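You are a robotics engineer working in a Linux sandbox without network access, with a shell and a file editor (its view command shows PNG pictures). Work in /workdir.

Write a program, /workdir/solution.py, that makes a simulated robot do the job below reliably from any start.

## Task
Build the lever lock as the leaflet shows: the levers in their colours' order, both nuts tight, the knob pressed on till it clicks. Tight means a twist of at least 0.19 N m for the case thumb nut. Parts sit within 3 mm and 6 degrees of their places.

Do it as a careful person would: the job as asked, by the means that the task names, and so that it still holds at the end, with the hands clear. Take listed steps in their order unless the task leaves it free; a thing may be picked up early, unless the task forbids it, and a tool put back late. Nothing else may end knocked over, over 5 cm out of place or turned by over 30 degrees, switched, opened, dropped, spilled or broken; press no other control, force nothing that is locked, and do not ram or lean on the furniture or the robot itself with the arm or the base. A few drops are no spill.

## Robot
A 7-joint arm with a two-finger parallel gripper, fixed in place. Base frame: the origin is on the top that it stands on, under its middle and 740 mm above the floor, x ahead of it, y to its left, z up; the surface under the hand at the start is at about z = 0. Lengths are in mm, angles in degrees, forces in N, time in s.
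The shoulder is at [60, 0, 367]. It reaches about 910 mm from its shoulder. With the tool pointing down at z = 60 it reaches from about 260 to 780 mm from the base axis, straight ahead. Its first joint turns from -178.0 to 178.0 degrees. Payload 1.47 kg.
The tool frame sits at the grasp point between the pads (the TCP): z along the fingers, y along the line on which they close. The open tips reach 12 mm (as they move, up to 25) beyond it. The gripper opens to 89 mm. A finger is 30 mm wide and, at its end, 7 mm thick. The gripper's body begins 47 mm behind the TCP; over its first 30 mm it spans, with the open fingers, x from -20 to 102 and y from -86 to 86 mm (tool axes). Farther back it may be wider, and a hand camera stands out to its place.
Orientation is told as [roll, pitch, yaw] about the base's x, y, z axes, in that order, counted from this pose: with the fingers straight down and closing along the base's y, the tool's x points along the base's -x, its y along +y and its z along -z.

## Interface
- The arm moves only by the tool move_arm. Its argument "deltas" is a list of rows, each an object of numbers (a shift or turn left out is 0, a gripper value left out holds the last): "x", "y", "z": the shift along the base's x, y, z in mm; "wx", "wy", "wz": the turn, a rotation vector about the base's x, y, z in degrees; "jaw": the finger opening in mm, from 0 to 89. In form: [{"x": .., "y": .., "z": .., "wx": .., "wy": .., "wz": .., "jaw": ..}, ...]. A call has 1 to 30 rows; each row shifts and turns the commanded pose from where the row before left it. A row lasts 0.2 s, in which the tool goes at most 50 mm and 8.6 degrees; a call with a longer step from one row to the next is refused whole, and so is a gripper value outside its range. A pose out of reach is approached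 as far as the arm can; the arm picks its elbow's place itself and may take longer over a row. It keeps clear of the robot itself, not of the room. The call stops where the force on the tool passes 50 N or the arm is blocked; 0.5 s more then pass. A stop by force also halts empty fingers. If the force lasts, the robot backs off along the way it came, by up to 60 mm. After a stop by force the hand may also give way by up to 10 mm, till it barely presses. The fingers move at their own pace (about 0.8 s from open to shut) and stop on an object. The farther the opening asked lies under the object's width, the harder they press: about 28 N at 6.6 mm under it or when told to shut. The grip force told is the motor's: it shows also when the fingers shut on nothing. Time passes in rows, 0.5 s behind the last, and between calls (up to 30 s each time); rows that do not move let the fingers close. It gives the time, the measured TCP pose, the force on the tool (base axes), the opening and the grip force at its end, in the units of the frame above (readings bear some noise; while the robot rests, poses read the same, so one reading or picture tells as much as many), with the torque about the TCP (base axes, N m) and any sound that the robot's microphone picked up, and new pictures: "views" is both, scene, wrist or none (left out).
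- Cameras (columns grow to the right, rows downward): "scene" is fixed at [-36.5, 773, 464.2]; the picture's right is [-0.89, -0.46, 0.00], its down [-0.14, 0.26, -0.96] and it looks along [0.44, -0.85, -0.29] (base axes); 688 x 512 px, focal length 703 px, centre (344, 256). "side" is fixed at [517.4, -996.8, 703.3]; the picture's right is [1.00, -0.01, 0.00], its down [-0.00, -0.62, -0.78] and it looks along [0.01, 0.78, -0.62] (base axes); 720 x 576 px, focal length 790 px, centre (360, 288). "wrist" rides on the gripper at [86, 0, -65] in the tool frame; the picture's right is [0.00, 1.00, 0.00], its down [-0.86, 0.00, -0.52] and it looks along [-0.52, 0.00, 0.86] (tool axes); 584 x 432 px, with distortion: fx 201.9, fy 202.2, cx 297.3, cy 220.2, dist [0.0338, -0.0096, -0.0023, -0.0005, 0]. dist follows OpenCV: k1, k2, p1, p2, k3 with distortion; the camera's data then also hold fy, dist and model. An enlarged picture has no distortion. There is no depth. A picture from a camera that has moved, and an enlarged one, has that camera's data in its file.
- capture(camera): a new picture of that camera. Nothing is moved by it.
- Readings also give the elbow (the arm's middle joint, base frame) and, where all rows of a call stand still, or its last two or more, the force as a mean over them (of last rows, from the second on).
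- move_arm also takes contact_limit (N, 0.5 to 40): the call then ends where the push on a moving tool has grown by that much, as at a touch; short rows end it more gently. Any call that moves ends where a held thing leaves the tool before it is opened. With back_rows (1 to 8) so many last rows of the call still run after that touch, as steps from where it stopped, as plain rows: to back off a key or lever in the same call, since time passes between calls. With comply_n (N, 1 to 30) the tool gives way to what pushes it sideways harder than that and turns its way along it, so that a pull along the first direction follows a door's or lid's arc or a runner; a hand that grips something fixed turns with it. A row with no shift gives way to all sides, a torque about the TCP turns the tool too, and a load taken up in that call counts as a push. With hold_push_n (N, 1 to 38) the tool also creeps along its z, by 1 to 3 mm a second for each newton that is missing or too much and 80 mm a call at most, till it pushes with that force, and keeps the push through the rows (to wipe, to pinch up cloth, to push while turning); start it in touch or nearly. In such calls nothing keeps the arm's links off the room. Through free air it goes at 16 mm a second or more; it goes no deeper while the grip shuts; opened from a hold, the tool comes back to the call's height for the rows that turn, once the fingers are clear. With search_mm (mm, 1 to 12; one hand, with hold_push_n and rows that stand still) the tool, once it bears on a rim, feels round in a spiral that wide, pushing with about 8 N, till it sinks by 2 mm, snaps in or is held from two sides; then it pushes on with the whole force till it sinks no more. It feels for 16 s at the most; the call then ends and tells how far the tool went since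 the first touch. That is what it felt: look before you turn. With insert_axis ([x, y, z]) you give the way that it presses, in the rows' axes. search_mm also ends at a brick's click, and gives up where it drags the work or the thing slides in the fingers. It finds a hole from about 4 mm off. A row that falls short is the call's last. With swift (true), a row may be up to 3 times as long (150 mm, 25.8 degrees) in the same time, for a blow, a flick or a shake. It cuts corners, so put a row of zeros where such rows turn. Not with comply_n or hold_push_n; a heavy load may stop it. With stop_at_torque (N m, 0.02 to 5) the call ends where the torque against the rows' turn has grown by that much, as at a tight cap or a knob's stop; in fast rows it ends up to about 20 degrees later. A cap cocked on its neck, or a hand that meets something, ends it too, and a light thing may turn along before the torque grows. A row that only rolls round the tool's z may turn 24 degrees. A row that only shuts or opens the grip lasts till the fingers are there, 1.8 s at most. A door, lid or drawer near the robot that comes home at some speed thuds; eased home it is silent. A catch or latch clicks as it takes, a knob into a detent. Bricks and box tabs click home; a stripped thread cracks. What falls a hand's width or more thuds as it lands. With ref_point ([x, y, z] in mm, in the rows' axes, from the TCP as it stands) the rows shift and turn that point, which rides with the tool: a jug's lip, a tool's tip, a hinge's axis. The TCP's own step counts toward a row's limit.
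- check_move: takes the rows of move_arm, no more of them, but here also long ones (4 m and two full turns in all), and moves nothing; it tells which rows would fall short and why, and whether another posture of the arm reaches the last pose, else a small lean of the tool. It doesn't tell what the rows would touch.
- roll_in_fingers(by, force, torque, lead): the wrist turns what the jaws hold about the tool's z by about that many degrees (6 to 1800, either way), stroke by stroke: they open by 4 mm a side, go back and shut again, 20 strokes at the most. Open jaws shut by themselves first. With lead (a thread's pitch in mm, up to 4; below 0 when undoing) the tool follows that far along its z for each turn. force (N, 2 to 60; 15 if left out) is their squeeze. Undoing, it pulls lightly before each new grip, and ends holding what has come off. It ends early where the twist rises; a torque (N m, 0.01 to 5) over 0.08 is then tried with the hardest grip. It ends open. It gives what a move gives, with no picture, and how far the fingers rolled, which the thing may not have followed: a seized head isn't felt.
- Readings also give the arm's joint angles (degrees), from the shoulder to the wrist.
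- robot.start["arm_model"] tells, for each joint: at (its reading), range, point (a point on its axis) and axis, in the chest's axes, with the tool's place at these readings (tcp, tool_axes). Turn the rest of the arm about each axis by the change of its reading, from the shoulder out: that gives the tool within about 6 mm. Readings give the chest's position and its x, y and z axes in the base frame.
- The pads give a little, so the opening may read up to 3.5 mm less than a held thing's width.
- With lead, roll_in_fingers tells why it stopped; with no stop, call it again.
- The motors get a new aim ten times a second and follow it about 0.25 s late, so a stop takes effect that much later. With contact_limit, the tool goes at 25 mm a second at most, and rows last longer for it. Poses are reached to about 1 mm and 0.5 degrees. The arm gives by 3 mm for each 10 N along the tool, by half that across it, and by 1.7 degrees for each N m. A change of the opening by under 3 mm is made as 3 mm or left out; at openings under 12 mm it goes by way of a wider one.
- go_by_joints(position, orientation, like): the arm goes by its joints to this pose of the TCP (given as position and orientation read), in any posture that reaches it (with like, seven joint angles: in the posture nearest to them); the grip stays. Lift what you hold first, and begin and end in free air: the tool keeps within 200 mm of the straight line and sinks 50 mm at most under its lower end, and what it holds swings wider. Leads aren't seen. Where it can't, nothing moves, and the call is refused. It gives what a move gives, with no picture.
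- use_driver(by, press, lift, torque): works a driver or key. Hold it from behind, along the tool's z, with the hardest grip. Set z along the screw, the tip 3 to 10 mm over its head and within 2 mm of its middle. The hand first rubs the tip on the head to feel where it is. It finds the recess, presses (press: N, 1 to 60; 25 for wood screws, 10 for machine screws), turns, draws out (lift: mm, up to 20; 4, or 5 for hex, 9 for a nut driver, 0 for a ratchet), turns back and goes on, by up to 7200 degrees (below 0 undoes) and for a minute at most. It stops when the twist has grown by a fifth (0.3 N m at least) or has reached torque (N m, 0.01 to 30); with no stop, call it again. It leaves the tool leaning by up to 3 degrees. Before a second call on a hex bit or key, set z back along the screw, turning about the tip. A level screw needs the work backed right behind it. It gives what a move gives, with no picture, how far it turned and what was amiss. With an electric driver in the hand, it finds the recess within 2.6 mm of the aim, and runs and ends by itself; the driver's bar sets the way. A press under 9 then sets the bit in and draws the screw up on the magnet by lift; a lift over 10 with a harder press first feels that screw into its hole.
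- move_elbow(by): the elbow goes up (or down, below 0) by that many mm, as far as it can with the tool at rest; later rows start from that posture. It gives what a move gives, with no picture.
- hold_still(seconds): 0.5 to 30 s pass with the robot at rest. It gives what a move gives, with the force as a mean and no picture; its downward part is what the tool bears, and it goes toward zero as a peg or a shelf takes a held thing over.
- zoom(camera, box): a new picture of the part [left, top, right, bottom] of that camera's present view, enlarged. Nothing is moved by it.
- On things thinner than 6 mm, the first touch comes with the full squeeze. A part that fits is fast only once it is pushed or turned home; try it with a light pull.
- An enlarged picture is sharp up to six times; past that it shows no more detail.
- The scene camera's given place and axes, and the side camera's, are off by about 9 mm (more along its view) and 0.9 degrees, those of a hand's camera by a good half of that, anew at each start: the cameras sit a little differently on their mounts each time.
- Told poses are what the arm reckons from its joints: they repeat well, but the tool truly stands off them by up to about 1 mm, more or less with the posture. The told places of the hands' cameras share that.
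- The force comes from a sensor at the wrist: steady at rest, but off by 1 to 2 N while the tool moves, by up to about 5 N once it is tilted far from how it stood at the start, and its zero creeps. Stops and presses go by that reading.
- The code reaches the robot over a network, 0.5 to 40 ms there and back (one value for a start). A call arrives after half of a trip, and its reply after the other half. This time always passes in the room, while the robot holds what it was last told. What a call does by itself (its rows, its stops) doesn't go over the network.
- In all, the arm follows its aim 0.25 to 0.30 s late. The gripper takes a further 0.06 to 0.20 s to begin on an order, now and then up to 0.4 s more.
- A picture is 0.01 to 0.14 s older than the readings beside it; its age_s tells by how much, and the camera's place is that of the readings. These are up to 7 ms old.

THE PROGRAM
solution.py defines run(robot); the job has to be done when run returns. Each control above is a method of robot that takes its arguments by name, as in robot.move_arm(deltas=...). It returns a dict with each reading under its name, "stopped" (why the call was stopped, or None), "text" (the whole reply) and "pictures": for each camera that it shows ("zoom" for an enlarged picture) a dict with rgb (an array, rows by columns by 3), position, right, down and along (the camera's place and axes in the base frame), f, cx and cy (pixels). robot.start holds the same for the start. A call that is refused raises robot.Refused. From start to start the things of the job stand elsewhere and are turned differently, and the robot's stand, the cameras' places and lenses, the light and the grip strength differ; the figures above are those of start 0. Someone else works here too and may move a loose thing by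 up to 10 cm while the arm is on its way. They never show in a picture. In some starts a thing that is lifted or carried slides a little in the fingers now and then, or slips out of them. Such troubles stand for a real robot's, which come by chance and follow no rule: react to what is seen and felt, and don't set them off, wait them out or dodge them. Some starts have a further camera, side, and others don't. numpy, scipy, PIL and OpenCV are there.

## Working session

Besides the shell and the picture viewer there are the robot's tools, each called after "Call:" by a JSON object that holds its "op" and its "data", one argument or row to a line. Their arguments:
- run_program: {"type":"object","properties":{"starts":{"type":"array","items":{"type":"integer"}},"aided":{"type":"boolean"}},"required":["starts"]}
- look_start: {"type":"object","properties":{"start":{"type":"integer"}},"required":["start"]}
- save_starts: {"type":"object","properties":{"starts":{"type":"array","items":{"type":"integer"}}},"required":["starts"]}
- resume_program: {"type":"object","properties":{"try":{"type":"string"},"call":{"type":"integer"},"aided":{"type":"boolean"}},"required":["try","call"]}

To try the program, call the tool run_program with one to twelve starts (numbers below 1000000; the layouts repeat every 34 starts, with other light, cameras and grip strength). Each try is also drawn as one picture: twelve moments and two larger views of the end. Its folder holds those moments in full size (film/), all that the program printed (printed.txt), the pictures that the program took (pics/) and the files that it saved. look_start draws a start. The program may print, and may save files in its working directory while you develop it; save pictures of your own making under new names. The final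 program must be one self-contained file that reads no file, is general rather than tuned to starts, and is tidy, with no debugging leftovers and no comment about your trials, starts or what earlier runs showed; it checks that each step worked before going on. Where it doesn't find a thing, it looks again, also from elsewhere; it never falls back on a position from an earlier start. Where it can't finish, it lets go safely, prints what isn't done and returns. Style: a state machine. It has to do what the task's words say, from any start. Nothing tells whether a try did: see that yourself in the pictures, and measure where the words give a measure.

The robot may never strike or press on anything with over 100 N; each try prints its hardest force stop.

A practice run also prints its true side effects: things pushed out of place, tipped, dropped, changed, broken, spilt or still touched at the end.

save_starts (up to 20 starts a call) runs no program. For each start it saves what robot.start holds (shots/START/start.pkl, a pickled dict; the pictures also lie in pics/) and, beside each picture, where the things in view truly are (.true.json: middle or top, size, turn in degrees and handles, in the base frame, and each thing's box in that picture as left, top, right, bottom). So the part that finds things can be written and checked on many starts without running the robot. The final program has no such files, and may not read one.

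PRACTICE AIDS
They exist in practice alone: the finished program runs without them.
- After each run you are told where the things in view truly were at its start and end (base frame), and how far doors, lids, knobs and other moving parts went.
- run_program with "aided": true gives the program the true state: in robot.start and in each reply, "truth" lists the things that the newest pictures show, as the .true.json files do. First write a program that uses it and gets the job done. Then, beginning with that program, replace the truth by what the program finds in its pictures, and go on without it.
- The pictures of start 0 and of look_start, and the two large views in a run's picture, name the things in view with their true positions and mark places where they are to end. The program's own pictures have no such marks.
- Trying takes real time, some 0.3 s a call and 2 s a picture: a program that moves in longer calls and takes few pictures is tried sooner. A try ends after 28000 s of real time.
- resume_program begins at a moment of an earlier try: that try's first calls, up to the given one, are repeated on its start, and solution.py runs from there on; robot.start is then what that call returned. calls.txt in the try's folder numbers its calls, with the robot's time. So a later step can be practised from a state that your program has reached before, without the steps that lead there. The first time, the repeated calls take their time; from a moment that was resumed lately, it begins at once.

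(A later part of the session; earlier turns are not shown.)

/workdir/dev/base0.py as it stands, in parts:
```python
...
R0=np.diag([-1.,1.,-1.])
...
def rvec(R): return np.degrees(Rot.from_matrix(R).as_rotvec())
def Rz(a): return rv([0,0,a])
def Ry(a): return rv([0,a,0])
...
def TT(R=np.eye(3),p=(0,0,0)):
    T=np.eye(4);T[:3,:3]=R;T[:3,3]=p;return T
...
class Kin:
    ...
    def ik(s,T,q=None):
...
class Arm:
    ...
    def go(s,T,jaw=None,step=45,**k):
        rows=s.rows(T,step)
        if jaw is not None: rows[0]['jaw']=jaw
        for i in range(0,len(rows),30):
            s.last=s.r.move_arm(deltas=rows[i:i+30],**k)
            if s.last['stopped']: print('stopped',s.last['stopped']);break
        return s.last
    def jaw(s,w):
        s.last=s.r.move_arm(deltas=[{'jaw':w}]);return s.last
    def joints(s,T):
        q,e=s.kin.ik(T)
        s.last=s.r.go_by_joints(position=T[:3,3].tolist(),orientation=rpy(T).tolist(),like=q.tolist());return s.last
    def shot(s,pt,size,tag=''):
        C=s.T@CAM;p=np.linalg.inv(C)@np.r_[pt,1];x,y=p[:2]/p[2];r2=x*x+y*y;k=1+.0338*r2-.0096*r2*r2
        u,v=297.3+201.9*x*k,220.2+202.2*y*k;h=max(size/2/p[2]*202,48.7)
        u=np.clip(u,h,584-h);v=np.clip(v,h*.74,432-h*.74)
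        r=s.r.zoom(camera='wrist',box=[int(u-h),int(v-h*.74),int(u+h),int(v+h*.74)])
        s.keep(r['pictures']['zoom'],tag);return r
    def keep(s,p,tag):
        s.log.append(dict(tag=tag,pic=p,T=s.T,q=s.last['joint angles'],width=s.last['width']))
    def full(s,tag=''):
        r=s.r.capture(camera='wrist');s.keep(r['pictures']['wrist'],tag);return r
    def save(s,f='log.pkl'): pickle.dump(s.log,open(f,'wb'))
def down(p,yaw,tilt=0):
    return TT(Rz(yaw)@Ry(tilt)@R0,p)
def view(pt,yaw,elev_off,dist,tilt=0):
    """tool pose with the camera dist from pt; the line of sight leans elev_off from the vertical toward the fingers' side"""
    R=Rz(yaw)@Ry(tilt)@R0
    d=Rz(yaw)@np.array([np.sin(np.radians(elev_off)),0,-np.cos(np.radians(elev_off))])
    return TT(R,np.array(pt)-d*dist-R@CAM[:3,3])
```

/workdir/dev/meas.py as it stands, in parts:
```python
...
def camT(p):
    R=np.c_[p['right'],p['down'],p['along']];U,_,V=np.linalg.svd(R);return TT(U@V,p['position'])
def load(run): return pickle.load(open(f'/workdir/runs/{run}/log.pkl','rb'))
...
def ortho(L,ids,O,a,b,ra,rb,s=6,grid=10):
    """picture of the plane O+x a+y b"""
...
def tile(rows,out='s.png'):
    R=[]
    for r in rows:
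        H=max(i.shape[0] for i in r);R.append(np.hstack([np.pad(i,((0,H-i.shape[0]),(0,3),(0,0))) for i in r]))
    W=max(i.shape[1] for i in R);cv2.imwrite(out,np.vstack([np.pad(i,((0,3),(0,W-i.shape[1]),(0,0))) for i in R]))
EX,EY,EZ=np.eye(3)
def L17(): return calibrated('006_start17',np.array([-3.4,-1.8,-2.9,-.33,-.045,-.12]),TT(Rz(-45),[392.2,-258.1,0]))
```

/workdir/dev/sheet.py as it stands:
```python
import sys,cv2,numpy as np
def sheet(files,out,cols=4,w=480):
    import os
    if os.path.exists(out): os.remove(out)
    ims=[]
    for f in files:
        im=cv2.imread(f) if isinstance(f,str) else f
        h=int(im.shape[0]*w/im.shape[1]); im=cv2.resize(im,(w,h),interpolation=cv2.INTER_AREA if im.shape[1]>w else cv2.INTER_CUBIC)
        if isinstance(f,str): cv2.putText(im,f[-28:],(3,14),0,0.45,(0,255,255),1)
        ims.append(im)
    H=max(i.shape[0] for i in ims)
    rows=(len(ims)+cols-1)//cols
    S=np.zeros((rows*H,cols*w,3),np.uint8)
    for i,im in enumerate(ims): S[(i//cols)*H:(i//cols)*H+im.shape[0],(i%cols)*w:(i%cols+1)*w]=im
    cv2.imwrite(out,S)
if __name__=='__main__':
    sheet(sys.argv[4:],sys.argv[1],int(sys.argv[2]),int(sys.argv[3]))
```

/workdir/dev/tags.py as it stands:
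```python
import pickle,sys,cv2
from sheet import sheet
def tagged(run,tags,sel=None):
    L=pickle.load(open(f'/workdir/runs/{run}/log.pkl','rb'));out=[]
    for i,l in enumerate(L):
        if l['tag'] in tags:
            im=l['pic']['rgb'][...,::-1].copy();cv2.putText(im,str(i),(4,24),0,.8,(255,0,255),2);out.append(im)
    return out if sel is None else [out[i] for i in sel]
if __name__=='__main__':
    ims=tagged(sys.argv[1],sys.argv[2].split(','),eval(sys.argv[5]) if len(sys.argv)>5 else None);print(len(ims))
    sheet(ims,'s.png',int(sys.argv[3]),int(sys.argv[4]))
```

View /workdir/dev/s.png

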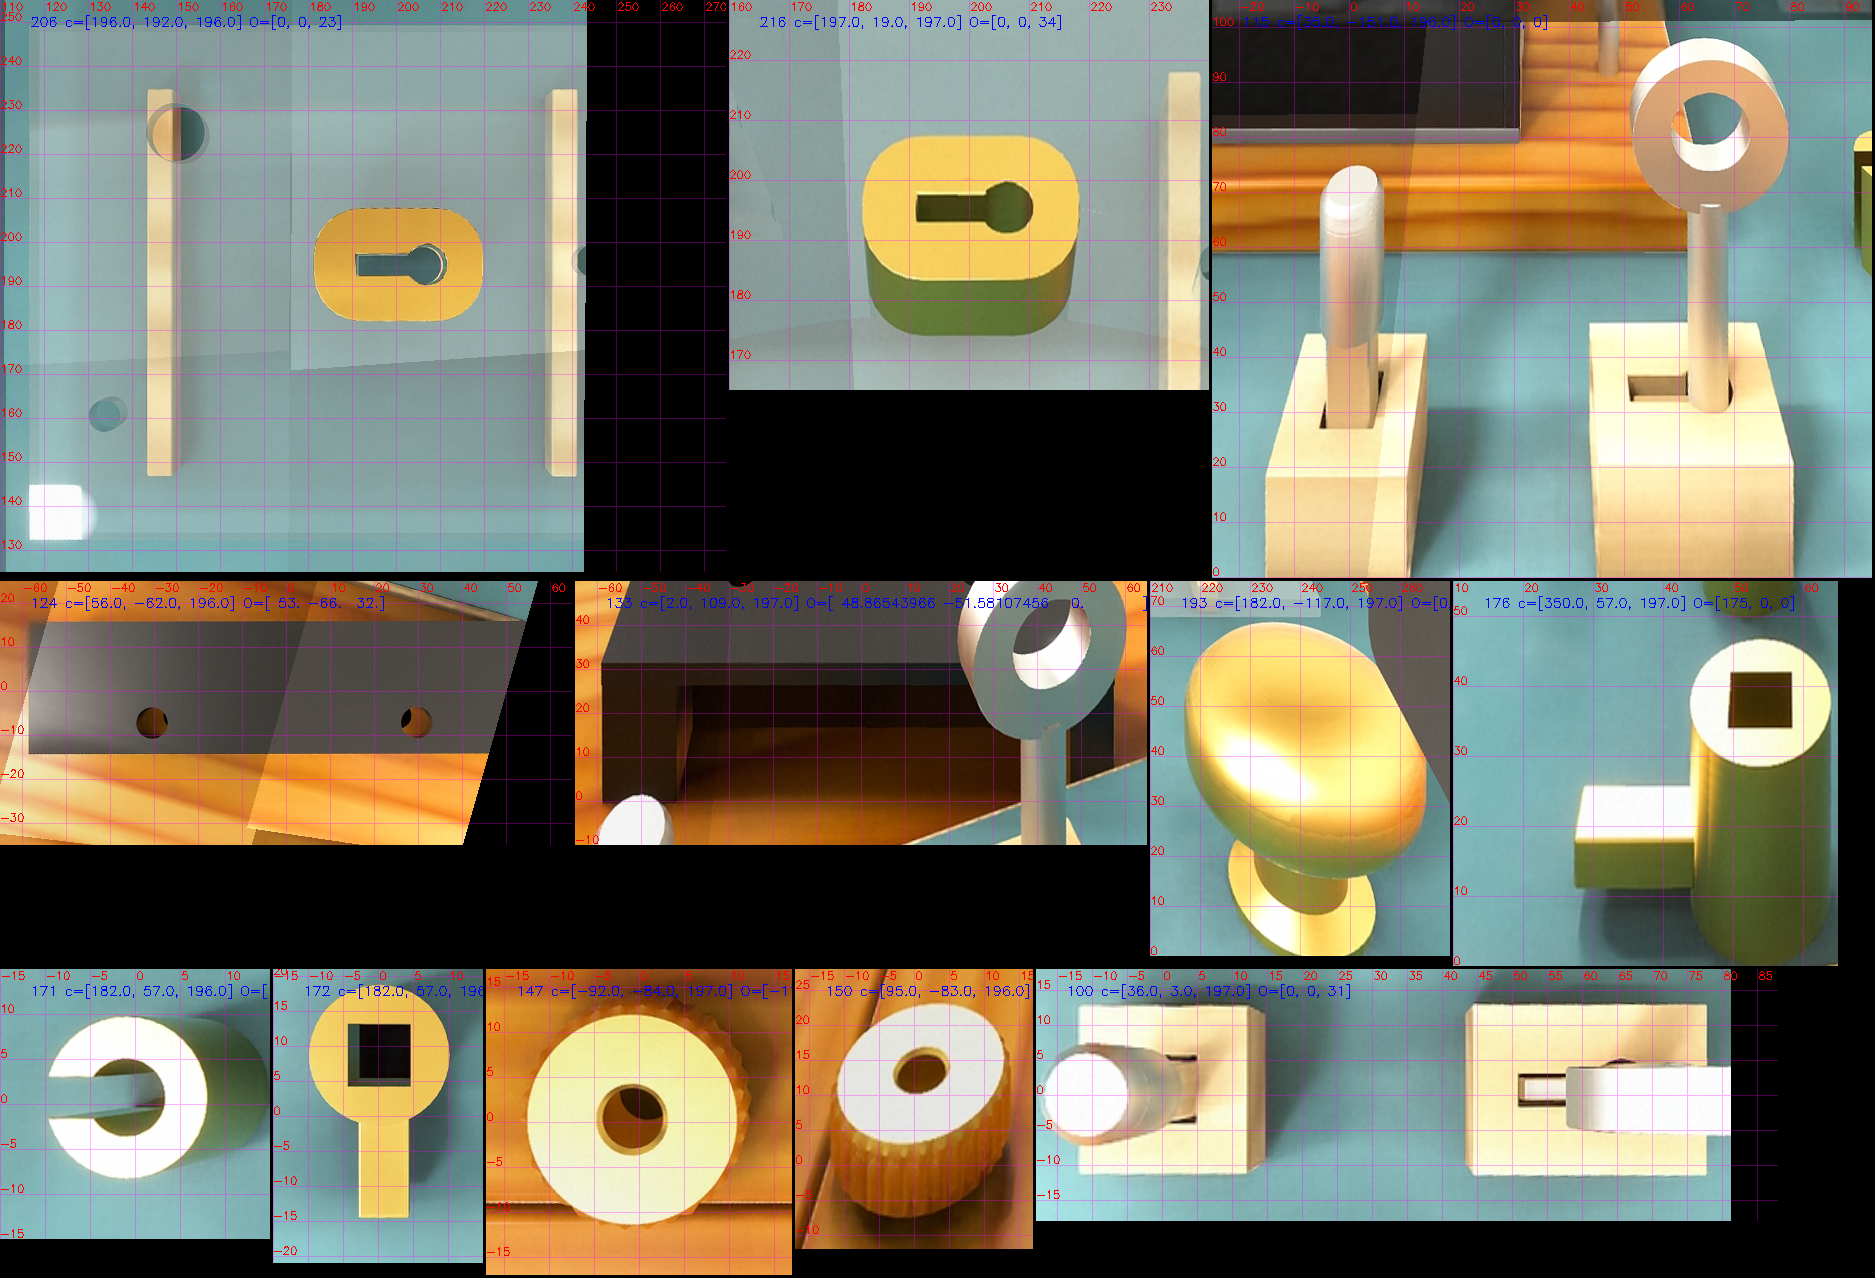

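View /workdir/dev/s2.png

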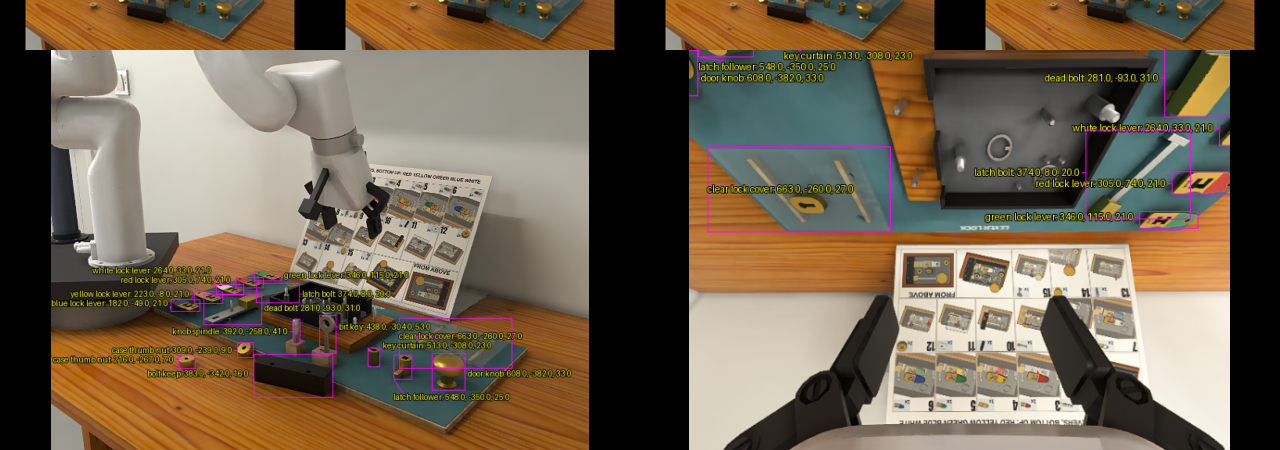

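```bash
cd /workdir
cat > dev/e3.py <<'E'
def fixed_zoom(a,cam,pt,size,tag):
    p=a.r.start['pictures'][cam];d=np.array(pt)-p['position'];z=d@p['along'];u=p['cx']+p['f']*(d@p['right'])/z;v=p['cy']+p['f']*(d@p['down'])/z;h=size/2/z*p['f']
    a.keep(a.r.zoom(camera=cam,box=[int(u-h),int(v-h*.8),int(u+h),int(v+h*.8)])['pictures']['zoom'],tag)
def run(robot):
    a=Arm(robot);t0=time.time()
    th={t['name']:t for t in robot.start['truth']}
    sp=np.array(th['knob spindle']['centre']);sp[2]=0;ang=-45
    M=TT(Rz(ang),sp);W=lambda u,v,z:(M@[u,v,z,1])[:3]
    a.joints(down(W(-60,60,300),ang+180))
    for yaw in (180,240,120,90):
        a.go(view(W(-46,120,30),ang+yaw,10,260));a.last=robot.hold_still(seconds=.5);a.full('full');a.shot(W(-46,120,40),260,'case')
    a.go(down([380,-60,250],180));a.last=robot.hold_still(seconds=.5);a.full('full');a.shot([170,0,100],300,'plate');a.shot([170,120,100],200,'plate');a.shot([170,-120,100],200,'plate')
    # reach for the nearest lever
    a.go(down([330,-20,120],ang+180))
    for n in ('blue lock lever','yellow lock lever'):
      for yaw in (180,0):
        for tilt in (0,10,20,30,40):
            p=np.array(th[n]['centre'])+Rz(ang)@[18,0,0];R=Rz(ang)@Ry(tilt)@Rz(yaw)@R0
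            T=TT(R,p-R[:,2]*22)
            A=a.T;mid=TT(R,A[:3,3]);w=rvec(R@A[:3,:3].T);d=T[:3,3]-A[:3,3]
            r=robot.check_move(deltas=[dict(zip(['wx','wy','wz'],map(float,w))),dict(zip('xyz',map(float,d)))])
            print(n,yaw,tilt,a.kin.ik(T)[0].round(),r['text'])
    # gripper pictures
    side=robot.start['pictures']['side'];c=side['position'];P=W(-40,-110,130)
    az=np.degrees(np.arctan2(*(P-c)[1::-1]));print('az',az)
    el=np.degrees(np.arctan2(c[2]-P[2],np.linalg.norm((P-c)[:2])))
    a.go(down(W(-100,-50,200),ang+180))
    for yaw in (az,az+90):
        R=Rz(az)@Ry(el*.8)@Rz(yaw-az)@R0
        a.go(TT(R,P))
        for w in (89,50,30,12,0):
            a.jaw(w);a.last=robot.hold_still(seconds=.5);a.full('full');fixed_zoom(a,'side',P-R[:,2]*20,150,'grip')
            if w in (89,12): fixed_zoom(a,'side',P-R[:,2]*120,400,'gripfar')
    # touches
    P=W(-40,-110,0)
    for w in (0,10,20,30,45,60,89):
        a.go(down(P+[0,0,32],ang+180),jaw=w);a.last=robot.hold_still(seconds=1)
        a.last=robot.move_arm(deltas=[{'z':-1}]*24,contact_limit=2)
        r=a.last;r2=robot.hold_still(seconds=.5);a.last=r2
        print(w,r['width'],r['position'],r['ft_force'],r['stopped'],r2['position'],r2['ft_force'])
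    print(r['text'])
    T=down(P+[0,0,60],ang+180)
    for d in ([0,0,0],[0,0,0],[0,0,0],[.3,0,0],[.3,0,0],[.3,.2,0],[.3,.2,0],[0,0,-10],[0,0,-10],[0,0,-20]):
        T2=T.copy();T2[:3,3]+=d;a.go(T2);print(d,(a.T[:3,3]-T2[:3,3]).round(2),a.last['orientation'],a.last['time_s'])
    a.save()
E
cat dev/base0.py dev/e3.py > solution.py
```

```text
(no output)
```

Call:
{"op": "run_program", "data": {
  "starts": [22],
  "aided": true
}}

```text
start 22: the program ran to its end; ended at 109 s after 129 calls; force stops 0; side effects: none; picture: runs/007_start22/film.png
truly, at the start (base frame, mm): dead bolt middle [281.0, -23.0, 31.0], turned 45.0 degrees; red lock lever middle [305.0, 145.0, 21.0], turned -45.0 degrees; yellow lock lever middle [223.0, 63.0, 21.0], turned -45.0 degrees; green lock lever middle [346.0, 186.0, 21.0], turned -45.0 degrees; blue lock lever middle [182.0, 22.0, 21.0], turned -45.0 degrees; white lock lever middle [264.0, 104.0, 21.0], turned -45.0 degrees; key curtain middle [513.0, -237.0, 23.0], turned -45.0 degrees; latch follower middle [548.0, -279.0, 25.0], turned -45.0 degrees; latch bolt middle [389.0, 85.0, 20.0], turned 45.0 degrees; bolt keep middle [483.0, -385.0, 15.0], turned 52.0 degrees; clear lock cover middle [663.0, -189.0, 27.0], turned -45.0 degrees; knob spindle middle [392.0, -187.0, 41.0], turned -45.0 degrees; bit key middle [438.0, -233.0, 53.0], turned -45.0 degrees; case thumb nut middle [227.0, -211.0, 7.0], turned 177.0 degrees; case thumb nut middle [288.0, -80.0, 18.0], turned 70.0 degrees; door knob middle [608.0, -311.0, 33.0], turned -45.0 degrees
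truly, at the end (base frame, mm): dead bolt middle [281.0, -23.0, 31.0], turned 45.0 degrees; red lock lever middle [305.0, 145.0, 21.0], turned -45.0 degrees; yellow lock lever middle [223.0, 63.0, 21.0], turned -45.0 degrees; green lock lever middle [346.0, 186.0, 21.0], turned -45.0 degrees; blue lock lever middle [182.0, 22.0, 21.0], turned -45.0 degrees; white lock lever middle [264.0, 104.0, 21.0], turned -45.0 degrees; key curtain middle [513.0, -237.0, 23.0], turned -45.0 degrees; latch follower middle [548.0, -279.0, 25.0], turned -45.0 degrees; latch bolt middle [389.0, 85.0, 20.0], turned 45.0 degrees; bolt keep middle [483.0, -385.0, 15.0], turned 52.0 degrees; clear lock cover middle [663.0, -189.0, 27.0], turned -45.0 degrees; knob spindle middle [392.0, -187.0, 41.0], turned -45.0 degrees; bit key middle [438.0, -233.0, 53.0], turned -45.0 degrees; case thumb nut middle [227.0, -211.0, 7.0], turned 177.0 degrees; case thumb nut middle [288.0, -80.0, 18.0], turned 70.0 degrees; door knob middle [608.0, -311.0, 33.0], turned -45.0 degrees
.6] stopped in row 9: the force on the tool changed by as much as was asked; the commanded pose now lies on the row's line, as far along as the tool got [285.4, -236.3, 25.3] [-0.4, -0.4, 0.3]
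20 19.8 [286.2, -236.7, 25.6] [-0.5, -0.4, 0.3] stopped in row 9: the force on the tool changed by as much as was asked; the commanded pose now lies on the row's line, as far along as the tool got [286.2, -236.7, 25.6] [-0.5, -0.4, 0.6]
30 30.1 [286.2, -236.3, 24.8] [-0.7, -0.2, 0.6] stopped in row 9: the force on the tool changed by as much as was asked; the commanded pose now lies on the row's line, as far along as the tool got [286.2, -236.4, 24.8] [-0.6, -0.1, 0.4]
45 44.8 [285.9, -236.4, 23.4] [-0.5, 0.1, 0.3] stopped in row 11: the force on the tool changed by as much as was asked; the commanded pose now lies on the row's line, as far along as the tool got [285.8, -236.3, 23.4] [-0.6, 0.0, 0.3]
60 60.2 [286.0, -236.1, 21.0] [-0.3, -0.3, 0.7] stopped in row 13: the force on the tool changed by as much as was asked; the commanded pose now lies on the row's line, as far along as the tool got [286.0, -236.1, 21.0] [-0.4, -0.1, 0.1]
89 89.0 [285.9, -236.6, 12.3] [-0.2, -0.1, 0.5] stopped in row 21: the force on the tool changed by as much as was asked; the commanded pose now lies on the row's line, as far along as the tool got [285.9, -236.6, 12.3] [-0.5, 0.1, 0.2]
time_s: 100.1
position: [285.9, -236.6, 12.3]
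orientation: [0.0, -0.4, 135.0]
ft_force: [-0.2, -0.1, 0.5]
wrist_torque: [-0.01, -0.04, 0.0]
width: 89.0
gripper_force: 0.1
joint angles: [-61.9, 28.6, 5.2, 149.7, -50.3, 3.3, 37.9]
elbow: [152.0, -162.0, 599.0]
joints allow a turn about the tool's z of: [230.0, -230.0]
chest position: [-0.1, 0.0, 367.0]
chest axes: [[1.0, 0.0, 0.0], [0.0, 1.0, 0.0], [0.0, 0.0, 1.0]]
stopped in row 21: the force on the tool changed by as much as was asked; the commanded pose now lies on the row's line, as far along as the tool got
[0, 0, 0] [-0.33  0.6   0.2 ] [0.0, 0.0, 135.0] 102.0
[0, 0, 0] [ 0.57 -0.6   0.2 ] [0.0, 0.0, 135.0] 102.8
[0, 0, 0] [-0.23  0.1  -1.  ] [0.0, 0.0, 135.0] 103.5
[0.3, 0, 0] [-0.63  0.2   0.7 ] [0.0, 0.0, 135.0] 104.3
[0.3, 0, 0] [ 0.27 -0.4   0.5 ] [0.0, 0.0, 135.0] 105.0
[0.3, 0.2, 0] [ 0.17 -0.7  -0.6 ] [0.0, 0.0, 135.0] 105.8
[0.3, 0.2, 0] [0.57 0.5  0.5 ] [0.0, 0.1, 135.0] 106.5
[0, 0, -10] [-0.63  0.8  -0.4 ] [0.0, 0.0, 135.0] 107.3
[0, 0, -10] [ 0.17  0.2  -0.2 ] [0.0, 0.0, 135.0] 108.0
[0, 0, -20] [-0.23 -0.8   0.2 ] [0.0, 0.0, 135.0] 108.8
```

```bash
cd /workdir/dev; head -24 ../runs/007_start22/printed.txt | cut -c1-420; python3 ba.py 007_start22 | tail -8 | head -5; python3 tags.py 007_start22 grip,gripfar 7 285
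```

```text
blue lock lever 180 0 [  4.  11.  -0. 181.  -0. -21.  49.] would fall short: row 2 (row 2: the arm would meet the robot's body; short by 7.0 mm and 0.0 degrees; no clear posture reaches the last pose from here; it does with the tool turned by [-11.0, 11.0, 0.0] degrees about the base axes)
blue lock lever 180 10 [ 18.  11.  -0. 174.  92.   9. -29.] every row is in reach
blue lock lever 180 20 [  1.  10.  -0. 174.  55.  18.  -9.] every row is in reach
blue lock lever 180 30 [-11.  15.  -0. 168.  36.  28.  -3.] every row is in reach
blue lock lever 180 40 [-18.  22.  -0. 159.  28.  39.  -1.] every row is in reach
blue lock lever 0 0 [   4.   11.   -0.  181.   -0.  -21. -131.] would fall short: row 2 (row 2: the arm would meet the robot's body; short by 6.0 mm and 0.0 degrees; no clear posture reaches the last pose from here; it does with the tool turned by [-11.0, 11.0, 0.0] degrees about the base axes)
blue lock lever 0 10 [  17.   10.    1.  174.   89.    9. -175.] every row is in reach
blue lock lever 0 20 [ -13.   10.   12.  174.   49.   16. -175.] every row is in reach
blue lock lever 0 30 [ -20.   15.    7.  168.   32.   27. -175.] every row is in reach
blue lock lever 0 40 [ -25.   22.    5.  160.   24.   38. -175.] every row is in reach
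yellow lock lever 180 0 [ 16.  13.  -0. 181.  -0. -14.  61.] every row is in reach
yellow lock lever 180 10 [ 25.  12.   0. 170.  78.  10.  -8.] every row is in reach
yellow lock lever 180 20 [ 11.  12.  -0. 167.  55.  20.   0.] every row is in reach
yellow lock lever 180 30 [  0.  17.  -0. 162.  43.  31.   2.] every row is in reach
yellow lock lever 180 40 [ -7.  24.  -0. 154.  36.  42.   2.] every row is in reach
yellow lock lever 0 0 [  16.   13.   -0.  181.   -0.  -14. -119.] every row is in reach
yellow lock lever 0 10 [  18.   12.    7.  170.   75.    8. -175.] every row is in reach
yellow lock lever 0 20 [   7.   12.    3.  168.   54.   19. -175.] every row is in reach
yellow lock lever 0 30 [  -3.   17.    2.  162.   42.   31. -175.] every row is in reach
yellow lock lever 0 40 [ -10.   24.    3.  154.   35.   41. -175.] every row is in reach
az 99.17488256345129
0 0.0 [285.5, -237.1, 24.2] [-0.3, -0.3, 0.5] stopped in row 10: the force on the tool changed by as much as was asked; the commanded pose now lies on the row's line, as far along as the tool got [285.5, -237.1, 24.2] [0.0, -0.2, 0.4]
10 9.9 [285.5, -236.4, 25.3] [-0.3, -0.3, 0.6] stopped in row 9: the force on the tool changed by as much as was asked; the commanded pose now lies on the row's line, as far along as the tool got [285.4, -236.3, 25.3] [-0.4, -0.4, 0.3]
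20 19.8 [286.2, -236.7, 25.6] [-0.5, -0.4, 0.3] stopped in row 9: the force on the tool changed by as much as was asked; the commanded pose now lies on the row's line, as far along as the tool got [286.2, -236.7, 25.6] [-0.5, -0.4, 0.6]
-1 [ -2.12   5.45 -10.92   0.43  -0.45   0.66] 98.58019363003444 0.0030162394292252703
-0.5 [ -2.23   4.2  -10.37   0.34  -0.39   0.56] 94.87908885740646 0.0027460095408243087
0 [-2.39  2.98 -9.81  0.25 -0.32  0.45] 93.75954314365903 0.00027200996624873546
0.5 [-2.95  1.54 -8.66  0.19 -0.07  0.08] 95.35816065207518 0.00316412761293741
1 [-3.04  0.59 -8.18  0.15 -0.03 -0.  ] 100.19287364648511 0.003220049910540119
14
```

```bash
cd /workdir/dev; python3 - <<'E'
from meas import *
L=load('007_start22')
G=[i for i,l in enumerate(L) if l['tag'].startswith('grip')];print([(i,L[i]['tag'],L[i]['width']) for i in G])
for i in G: L[i]['C']=np.linalg.inv(L[i]['T'])@camT(L[i]['pic'])
a=[i for i in G if L[i]['tag']=='grip'];b=[i for i in G if L[i]['tag']=='gripfar']
tile([[ortho(L,[i],[0,0,0],EY,-EZ,(-75,75),(-45,75),4) for i in (a[0],a[1],a[2])],[ortho(L,[a[3]],[0,0,0],EY,-EZ,(-60,60),(-45,75),4),ortho(L,[a[7]],[0,0,0],EX,-EZ,(-50,50),(-45,75),4),ortho(L,[b[0]],[0,0,0],EY,-EZ,(-100,100),(-40,260),1.9,20),ortho(L,[b[3]],[0,0,0],EX,-EZ,(-140,140),(-40,260),1.9,20)]])
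E
```

```text
[(13, 'grip', 89.0), (14, 'gripfar', 89.0), (16, 'grip', 49.9), (18, 'grip', 30.1), (20, 'grip', 12.2), (21, 'gripfar', 12.2), (23, 'grip', 0.0), (25, 'grip', 88.3), (26, 'gripfar', 88.3), (28, 'grip', 49.6), (30, 'grip', 29.4), (32, 'grip', 11.5), (33, 'gripfar', 11.5), (35, 'grip', 0.0)]
```

View /workdir/dev/s.png

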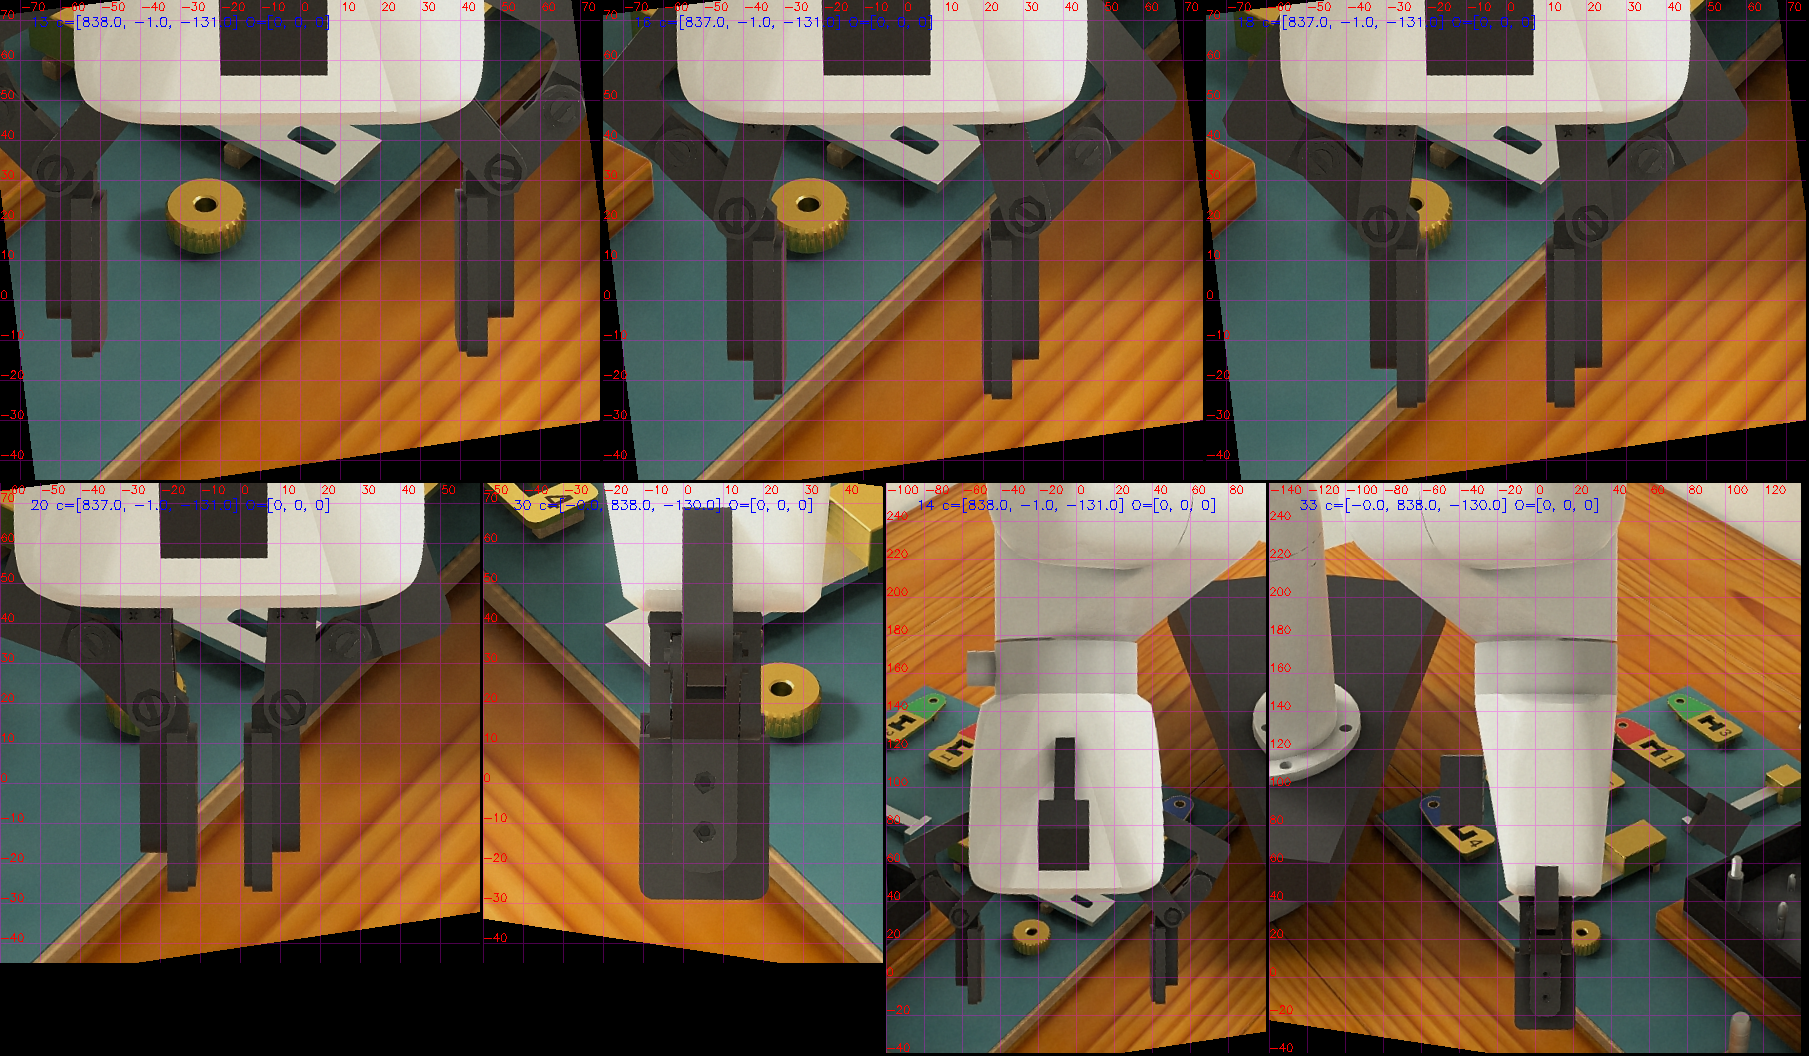

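```bash
cd /workdir
cat > dev/e4.py <<'E'
def run(robot):
    a=Arm(robot)
    a.joints(down([430,-60,250],135));a.go(down([430,-60,250],135));a.last=robot.hold_still(seconds=1)
    def seq(name,rows,n=10,**k):
        p0=a.T[:3,3].copy();out=[];t0=a.last['time_s'];ori=[]
        for i in range(n):
            a.last=robot.move_arm(deltas=rows,**k);p0+=np.sum([[r.get(c,0) for c in 'xyz'] for r in rows],0)
            out.append(a.T[:3,3]-p0);ori.append(a.last['orientation'])
        out=np.array(out);print(name,'dt %.1f'%((a.last['time_s']-t0)/n),'std',out.std(0).round(2),'ori',np.std(ori,0).round(2));print(out.T.round(1))
    seq('z2',[{'z':-2}],14)
    seq('z2 limit',[{'z':2}],14,contact_limit=3)
    seq('x.1',[{'x':.1}],14)
    seq('x.02',[{'x':.02}],8)
    seq('z.3x6',[{'z':-.3}]*6)
    seq('z2+rest',[{'z':2},{},{},{},{}])
    seq('jaw',[{'jaw':60},{'jaw':70}],6)
    seq('wz',[{'wz':.5}],8)
    seq('comply',[{'z':-2}],8,comply_n=3)
    seq('push',[{}]*2,6,hold_push_n=1.5)
E
cat dev/base0.py dev/e4.py > solution.py
```

```text
(no output)
```

Call:
{"op": "run_program", "data": {
  "starts": [22]
}}

```text
start 22: the program ran to its end; ended at 104 s after 101 calls; force stops 0; side effects: none; picture: runs/008_start22/film.png
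truly, at the start (base frame, mm): dead bolt middle [281.0, -23.0, 31.0], turned 45.0 degrees; red lock lever middle [305.0, 145.0, 21.0], turned -45.0 degrees; yellow lock lever middle [223.0, 63.0, 21.0], turned -45.0 degrees; green lock lever middle [346.0, 186.0, 21.0], turned -45.0 degrees; blue lock lever middle [182.0, 22.0, 21.0], turned -45.0 degrees; white lock lever middle [264.0, 104.0, 21.0], turned -45.0 degrees; key curtain middle [513.0, -237.0, 23.0], turned -45.0 degrees; latch follower middle [548.0, -279.0, 25.0], turned -45.0 degrees; latch bolt middle [389.0, 85.0, 20.0], turned 45.0 degrees; bolt keep middle [483.0, -385.0, 15.0], turned 52.0 degrees; clear lock cover middle [663.0, -189.0, 27.0], turned -45.0 degrees; knob spindle middle [392.0, -187.0, 41.0], turned -45.0 degrees; bit key middle [438.0, -233.0, 53.0], turned -45.0 degrees; case thumb nut middle [227.0, -211.0, 7.0], turned 177.0 degrees; case thumb nut middle [288.0, -80.0, 18.0], turned 70.0 degrees; door knob middle [608.0, -311.0, 33.0], turned -45.0 degrees
truly, at the end (base frame, mm): dead bolt middle [281.0, -23.0, 31.0], turned 45.0 degrees; red lock lever middle [305.0, 145.0, 21.0], turned -45.0 degrees; yellow lock lever middle [223.0, 63.0, 21.0], turned -45.0 degrees; green lock lever middle [346.0, 186.0, 21.0], turned -45.0 degrees; blue lock lever middle [182.0, 22.0, 21.0], turned -45.0 degrees; white lock lever middle [264.0, 104.0, 21.0], turned -45.0 degrees; key curtain middle [513.0, -237.0, 23.0], turned -45.0 degrees; latch follower middle [548.0, -279.0, 25.0], turned -45.0 degrees; latch bolt middle [389.0, 85.0, 20.0], turned 45.0 degrees; bolt keep middle [483.0, -385.0, 15.0], turned 52.0 degrees; clear lock cover middle [663.0, -189.0, 27.0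], turned -45.0 degrees; knob spindle middle [392.0, -187.0, 41.0], turned -45.0 degrees; bit key middle [438.0, -233.0, 53.0], turned -45.0 degrees; case thumb nut middle [227.0, -211.0, 7.0], turned 177.0 degrees; case thumb nut middle [288.0, -80.0, 18.0], turned 70.0 degrees; door knob middle [608.0, -311.0, 33.0], turned -45.0 degrees
z2 dt 0.8 std [0.17 0.1  0.29] ori [0.   0.05 0.  ]
[[-0.1 -0.2 -0.1 -0.2  0.3  0.1  0.1  0.  -0.3 -0.1 -0.2 -0.3  0.   0.1]
 [-0.1 -0.1  0.  -0.1  0.  -0.1 -0.2 -0.1 -0.1  0.1 -0.2  0.  -0.3  0. ]
 [ 0.1 -0.2 -0.2 -0.5 -0.6  0.2  0.1  0.   0.1 -0.2 -0.2 -0.5 -0.6  0.3]]
z2 limit dt 0.8 std [0.21 0.11 0.28] ori [0.   0.03 0.  ]
[[-0.5  0.1  0.   0.  -0.1 -0.1  0.3 -0.2 -0.5 -0.3 -0.3  0.  -0.1 -0.1]
 [-0.1 -0.3 -0.2 -0.1 -0.1 -0.2 -0.4 -0.3 -0.1 -0.1 -0.3 -0.4 -0.2 -0.1]
 [-0.3 -0.1 -0.8 -0.2  0.1  0.  -0.1  0.   0.  -0.2 -0.5 -0.8 -0.5 -0.3]]
x.1 dt 0.8 std [0.37 0.28 0.08] ori [0. 0. 0.]
[[-0.1 -0.2 -0.3 -0.4 -0.5 -0.6 -0.7 -0.1 -0.3 -0.4 -0.5 -0.6 -0.7  0.8]
 [ 0.   0.   0.   0.   0.   0.   0.  -0.5 -0.6 -0.6 -0.6 -0.6 -0.6 -0.3]
 [-0.2 -0.2 -0.2 -0.1 -0.1 -0.2 -0.1  0.  -0.1 -0.1 -0.1 -0.1 -0.1  0.1]]
x.02 dt 0.7 std [0.05 0.   0.  ] ori [0. 0. 0.]
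[[-0.1 -0.1 -0.2 -0.2 -0.2 -0.2 -0.2 -0.3]
 [ 0.   0.   0.   0.   0.   0.   0.   0. ]
 [-0.1 -0.1 -0.1 -0.1 -0.1 -0.1 -0.1 -0.1]]
z.3x6 dt 1.8 std [0.22 0.14 0.36] ori [0.   0.03 0.  ]
[[ 0.  -0.1 -0.1  0.1 -0.4 -0.4 -0.4 -0.4 -0.5 -0.6]
 [ 0.1  0.1  0.  -0.2  0.2  0.  -0.1 -0.2 -0.2  0.1]
 [ 0.7  0.1 -0.3  0.3  0.2 -0.1 -0.5  0.3  0.  -0.5]]
z2+rest dt 1.5 std [0.26 0.24 0.22] ori [0. 0. 0.]
[[-0.2 -0.1 -0.6 -0.5 -0.1  0.2  0.2 -0.1  0.1 -0.3]
 [-0.1 -0.2 -0.1  0.   0.7 -0.1 -0.1 -0.1  0.   0.1]
 [ 0.4  0.2  0.2  0.2  0.   0.   0.   0.7  0.4  0.4]]
jaw dt 1.6 std [0.05 0.   0.11] ori [0. 0. 0.]
[[ 0.   0.  -0.1 -0.1 -0.1 -0.1]
 [-0.1 -0.1 -0.1 -0.1 -0.1 -0.1]
 [-0.1 -0.1 -0.2 -0.3 -0.3 -0.4]]
wz dt 0.8 std [0.17 0.12 0.44] ori [0.05 0.03 1.21]
[[ 0.  -0.2 -0.2 -0.1 -0.1 -0.1  0.2  0.3]
 [ 0.   0.   0.  -0.3 -0.3 -0.1 -0.2 -0.2]
 [ 0.1  0.2  0.1  1.1 -0.1  1.   0.7  0.9]]
comply dt 0.8 std [0.19 0.17 0.3 ] ori [0. 0. 0.]
[[-0.2  0.1 -0.2 -0.3 -0.1 -0.1  0.3  0.1]
 [-0.1 -0.1 -0.1  0.2 -0.2 -0.3 -0.4 -0.2]
 [-0.2 -0.2 -0.5 -0.7 -0.8  0.2 -0.3 -0.5]]
push dt 0.9 std [0.11 0.11 1.75] ori [0. 0. 0.]
[[ 0.  -0.2 -0.2 -0.1  0.1 -0.1]
 [ 0.1  0.  -0.1 -0.1 -0.2 -0.2]
 [-1.1 -2.3 -3.1 -4.2 -5.2 -6.3]]
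```

```bash
cd /workdir; cat runs/008*/printed.txt
```

```text
z2 dt 0.8 std [0.17 0.1  0.29] ori [0.   0.05 0.  ]
[[-0.1 -0.2 -0.1 -0.2  0.3  0.1  0.1  0.  -0.3 -0.1 -0.2 -0.3  0.   0.1]
 [-0.1 -0.1  0.  -0.1  0.  -0.1 -0.2 -0.1 -0.1  0.1 -0.2  0.  -0.3  0. ]
 [ 0.1 -0.2 -0.2 -0.5 -0.6  0.2  0.1  0.   0.1 -0.2 -0.2 -0.5 -0.6  0.3]]
z2 limit dt 0.8 std [0.21 0.11 0.28] ori [0.   0.03 0.  ]
[[-0.5  0.1  0.   0.  -0.1 -0.1  0.3 -0.2 -0.5 -0.3 -0.3  0.  -0.1 -0.1]
 [-0.1 -0.3 -0.2 -0.1 -0.1 -0.2 -0.4 -0.3 -0.1 -0.1 -0.3 -0.4 -0.2 -0.1]
 [-0.3 -0.1 -0.8 -0.2  0.1  0.  -0.1  0.   0.  -0.2 -0.5 -0.8 -0.5 -0.3]]
x.1 dt 0.8 std [0.37 0.28 0.08] ori [0. 0. 0.]
[[-0.1 -0.2 -0.3 -0.4 -0.5 -0.6 -0.7 -0.1 -0.3 -0.4 -0.5 -0.6 -0.7  0.8]
 [ 0.   0.   0.   0.   0.   0.   0.  -0.5 -0.6 -0.6 -0.6 -0.6 -0.6 -0.3]
 [-0.2 -0.2 -0.2 -0.1 -0.1 -0.2 -0.1  0.  -0.1 -0.1 -0.1 -0.1 -0.1  0.1]]
x.02 dt 0.7 std [0.05 0.   0.  ] ori [0. 0. 0.]
[[-0.1 -0.1 -0.2 -0.2 -0.2 -0.2 -0.2 -0.3]
 [ 0.   0.   0.   0.   0.   0.   0.   0. ]
 [-0.1 -0.1 -0.1 -0.1 -0.1 -0.1 -0.1 -0.1]]
z.3x6 dt 1.8 std [0.22 0.14 0.36] ori [0.   0.03 0.  ]
[[ 0.  -0.1 -0.1  0.1 -0.4 -0.4 -0.4 -0.4 -0.5 -0.6]
 [ 0.1  0.1  0.  -0.2  0.2  0.  -0.1 -0.2 -0.2  0.1]
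 [ 0.7  0.1 -0.3  0.3  0.2 -0.1 -0.5  0.3  0.  -0.5]]
z2+rest dt 1.5 std [0.26 0.24 0.22] ori [0. 0. 0.]
[[-0.2 -0.1 -0.6 -0.5 -0.1  0.2  0.2 -0.1  0.1 -0.3]
 [-0.1 -0.2 -0.1  0.   0.7 -0.1 -0.1 -0.1  0.   0.1]
 [ 0.4  0.2  0.2  0.2  0.   0.   0.   0.7  0.4  0.4]]
jaw dt 1.6 std [0.05 0.   0.11] ori [0. 0. 0.]
[[ 0.   0.  -0.1 -0.1 -0.1 -0.1]
 [-0.1 -0.1 -0.1 -0.1 -0.1 -0.1]
 [-0.1 -0.1 -0.2 -0.3 -0.3 -0.4]]
wz dt 0.8 std [0.17 0.12 0.44] ori [0.05 0.03 1.21]
[[ 0.  -0.2 -0.2 -0.1 -0.1 -0.1  0.2  0.3]
 [ 0.   0.   0.  -0.3 -0.3 -0.1 -0.2 -0.2]
 [ 0.1  0.2  0.1  1.1 -0.1  1.   0.7  0.9]]
comply dt 0.8 std [0.19 0.17 0.3 ] ori [0. 0. 0.]
[[-0.2  0.1 -0.2 -0.3 -0.1 -0.1  0.3  0.1]
 [-0.1 -0.1 -0.1  0.2 -0.2 -0.3 -0.4 -0.2]
 [-0.2 -0.2 -0.5 -0.7 -0.8  0.2 -0.3 -0.5]]
push dt 0.9 std [0.11 0.11 1.75] ori [0. 0. 0.]
[[ 0.  -0.2 -0.2 -0.1  0.1 -0.1]
 [ 0.1  0.  -0.1 -0.1 -0.2 -0.2]
 [-1.1 -2.3 -3.1 -4.2 -5.2 -6.3]]
```

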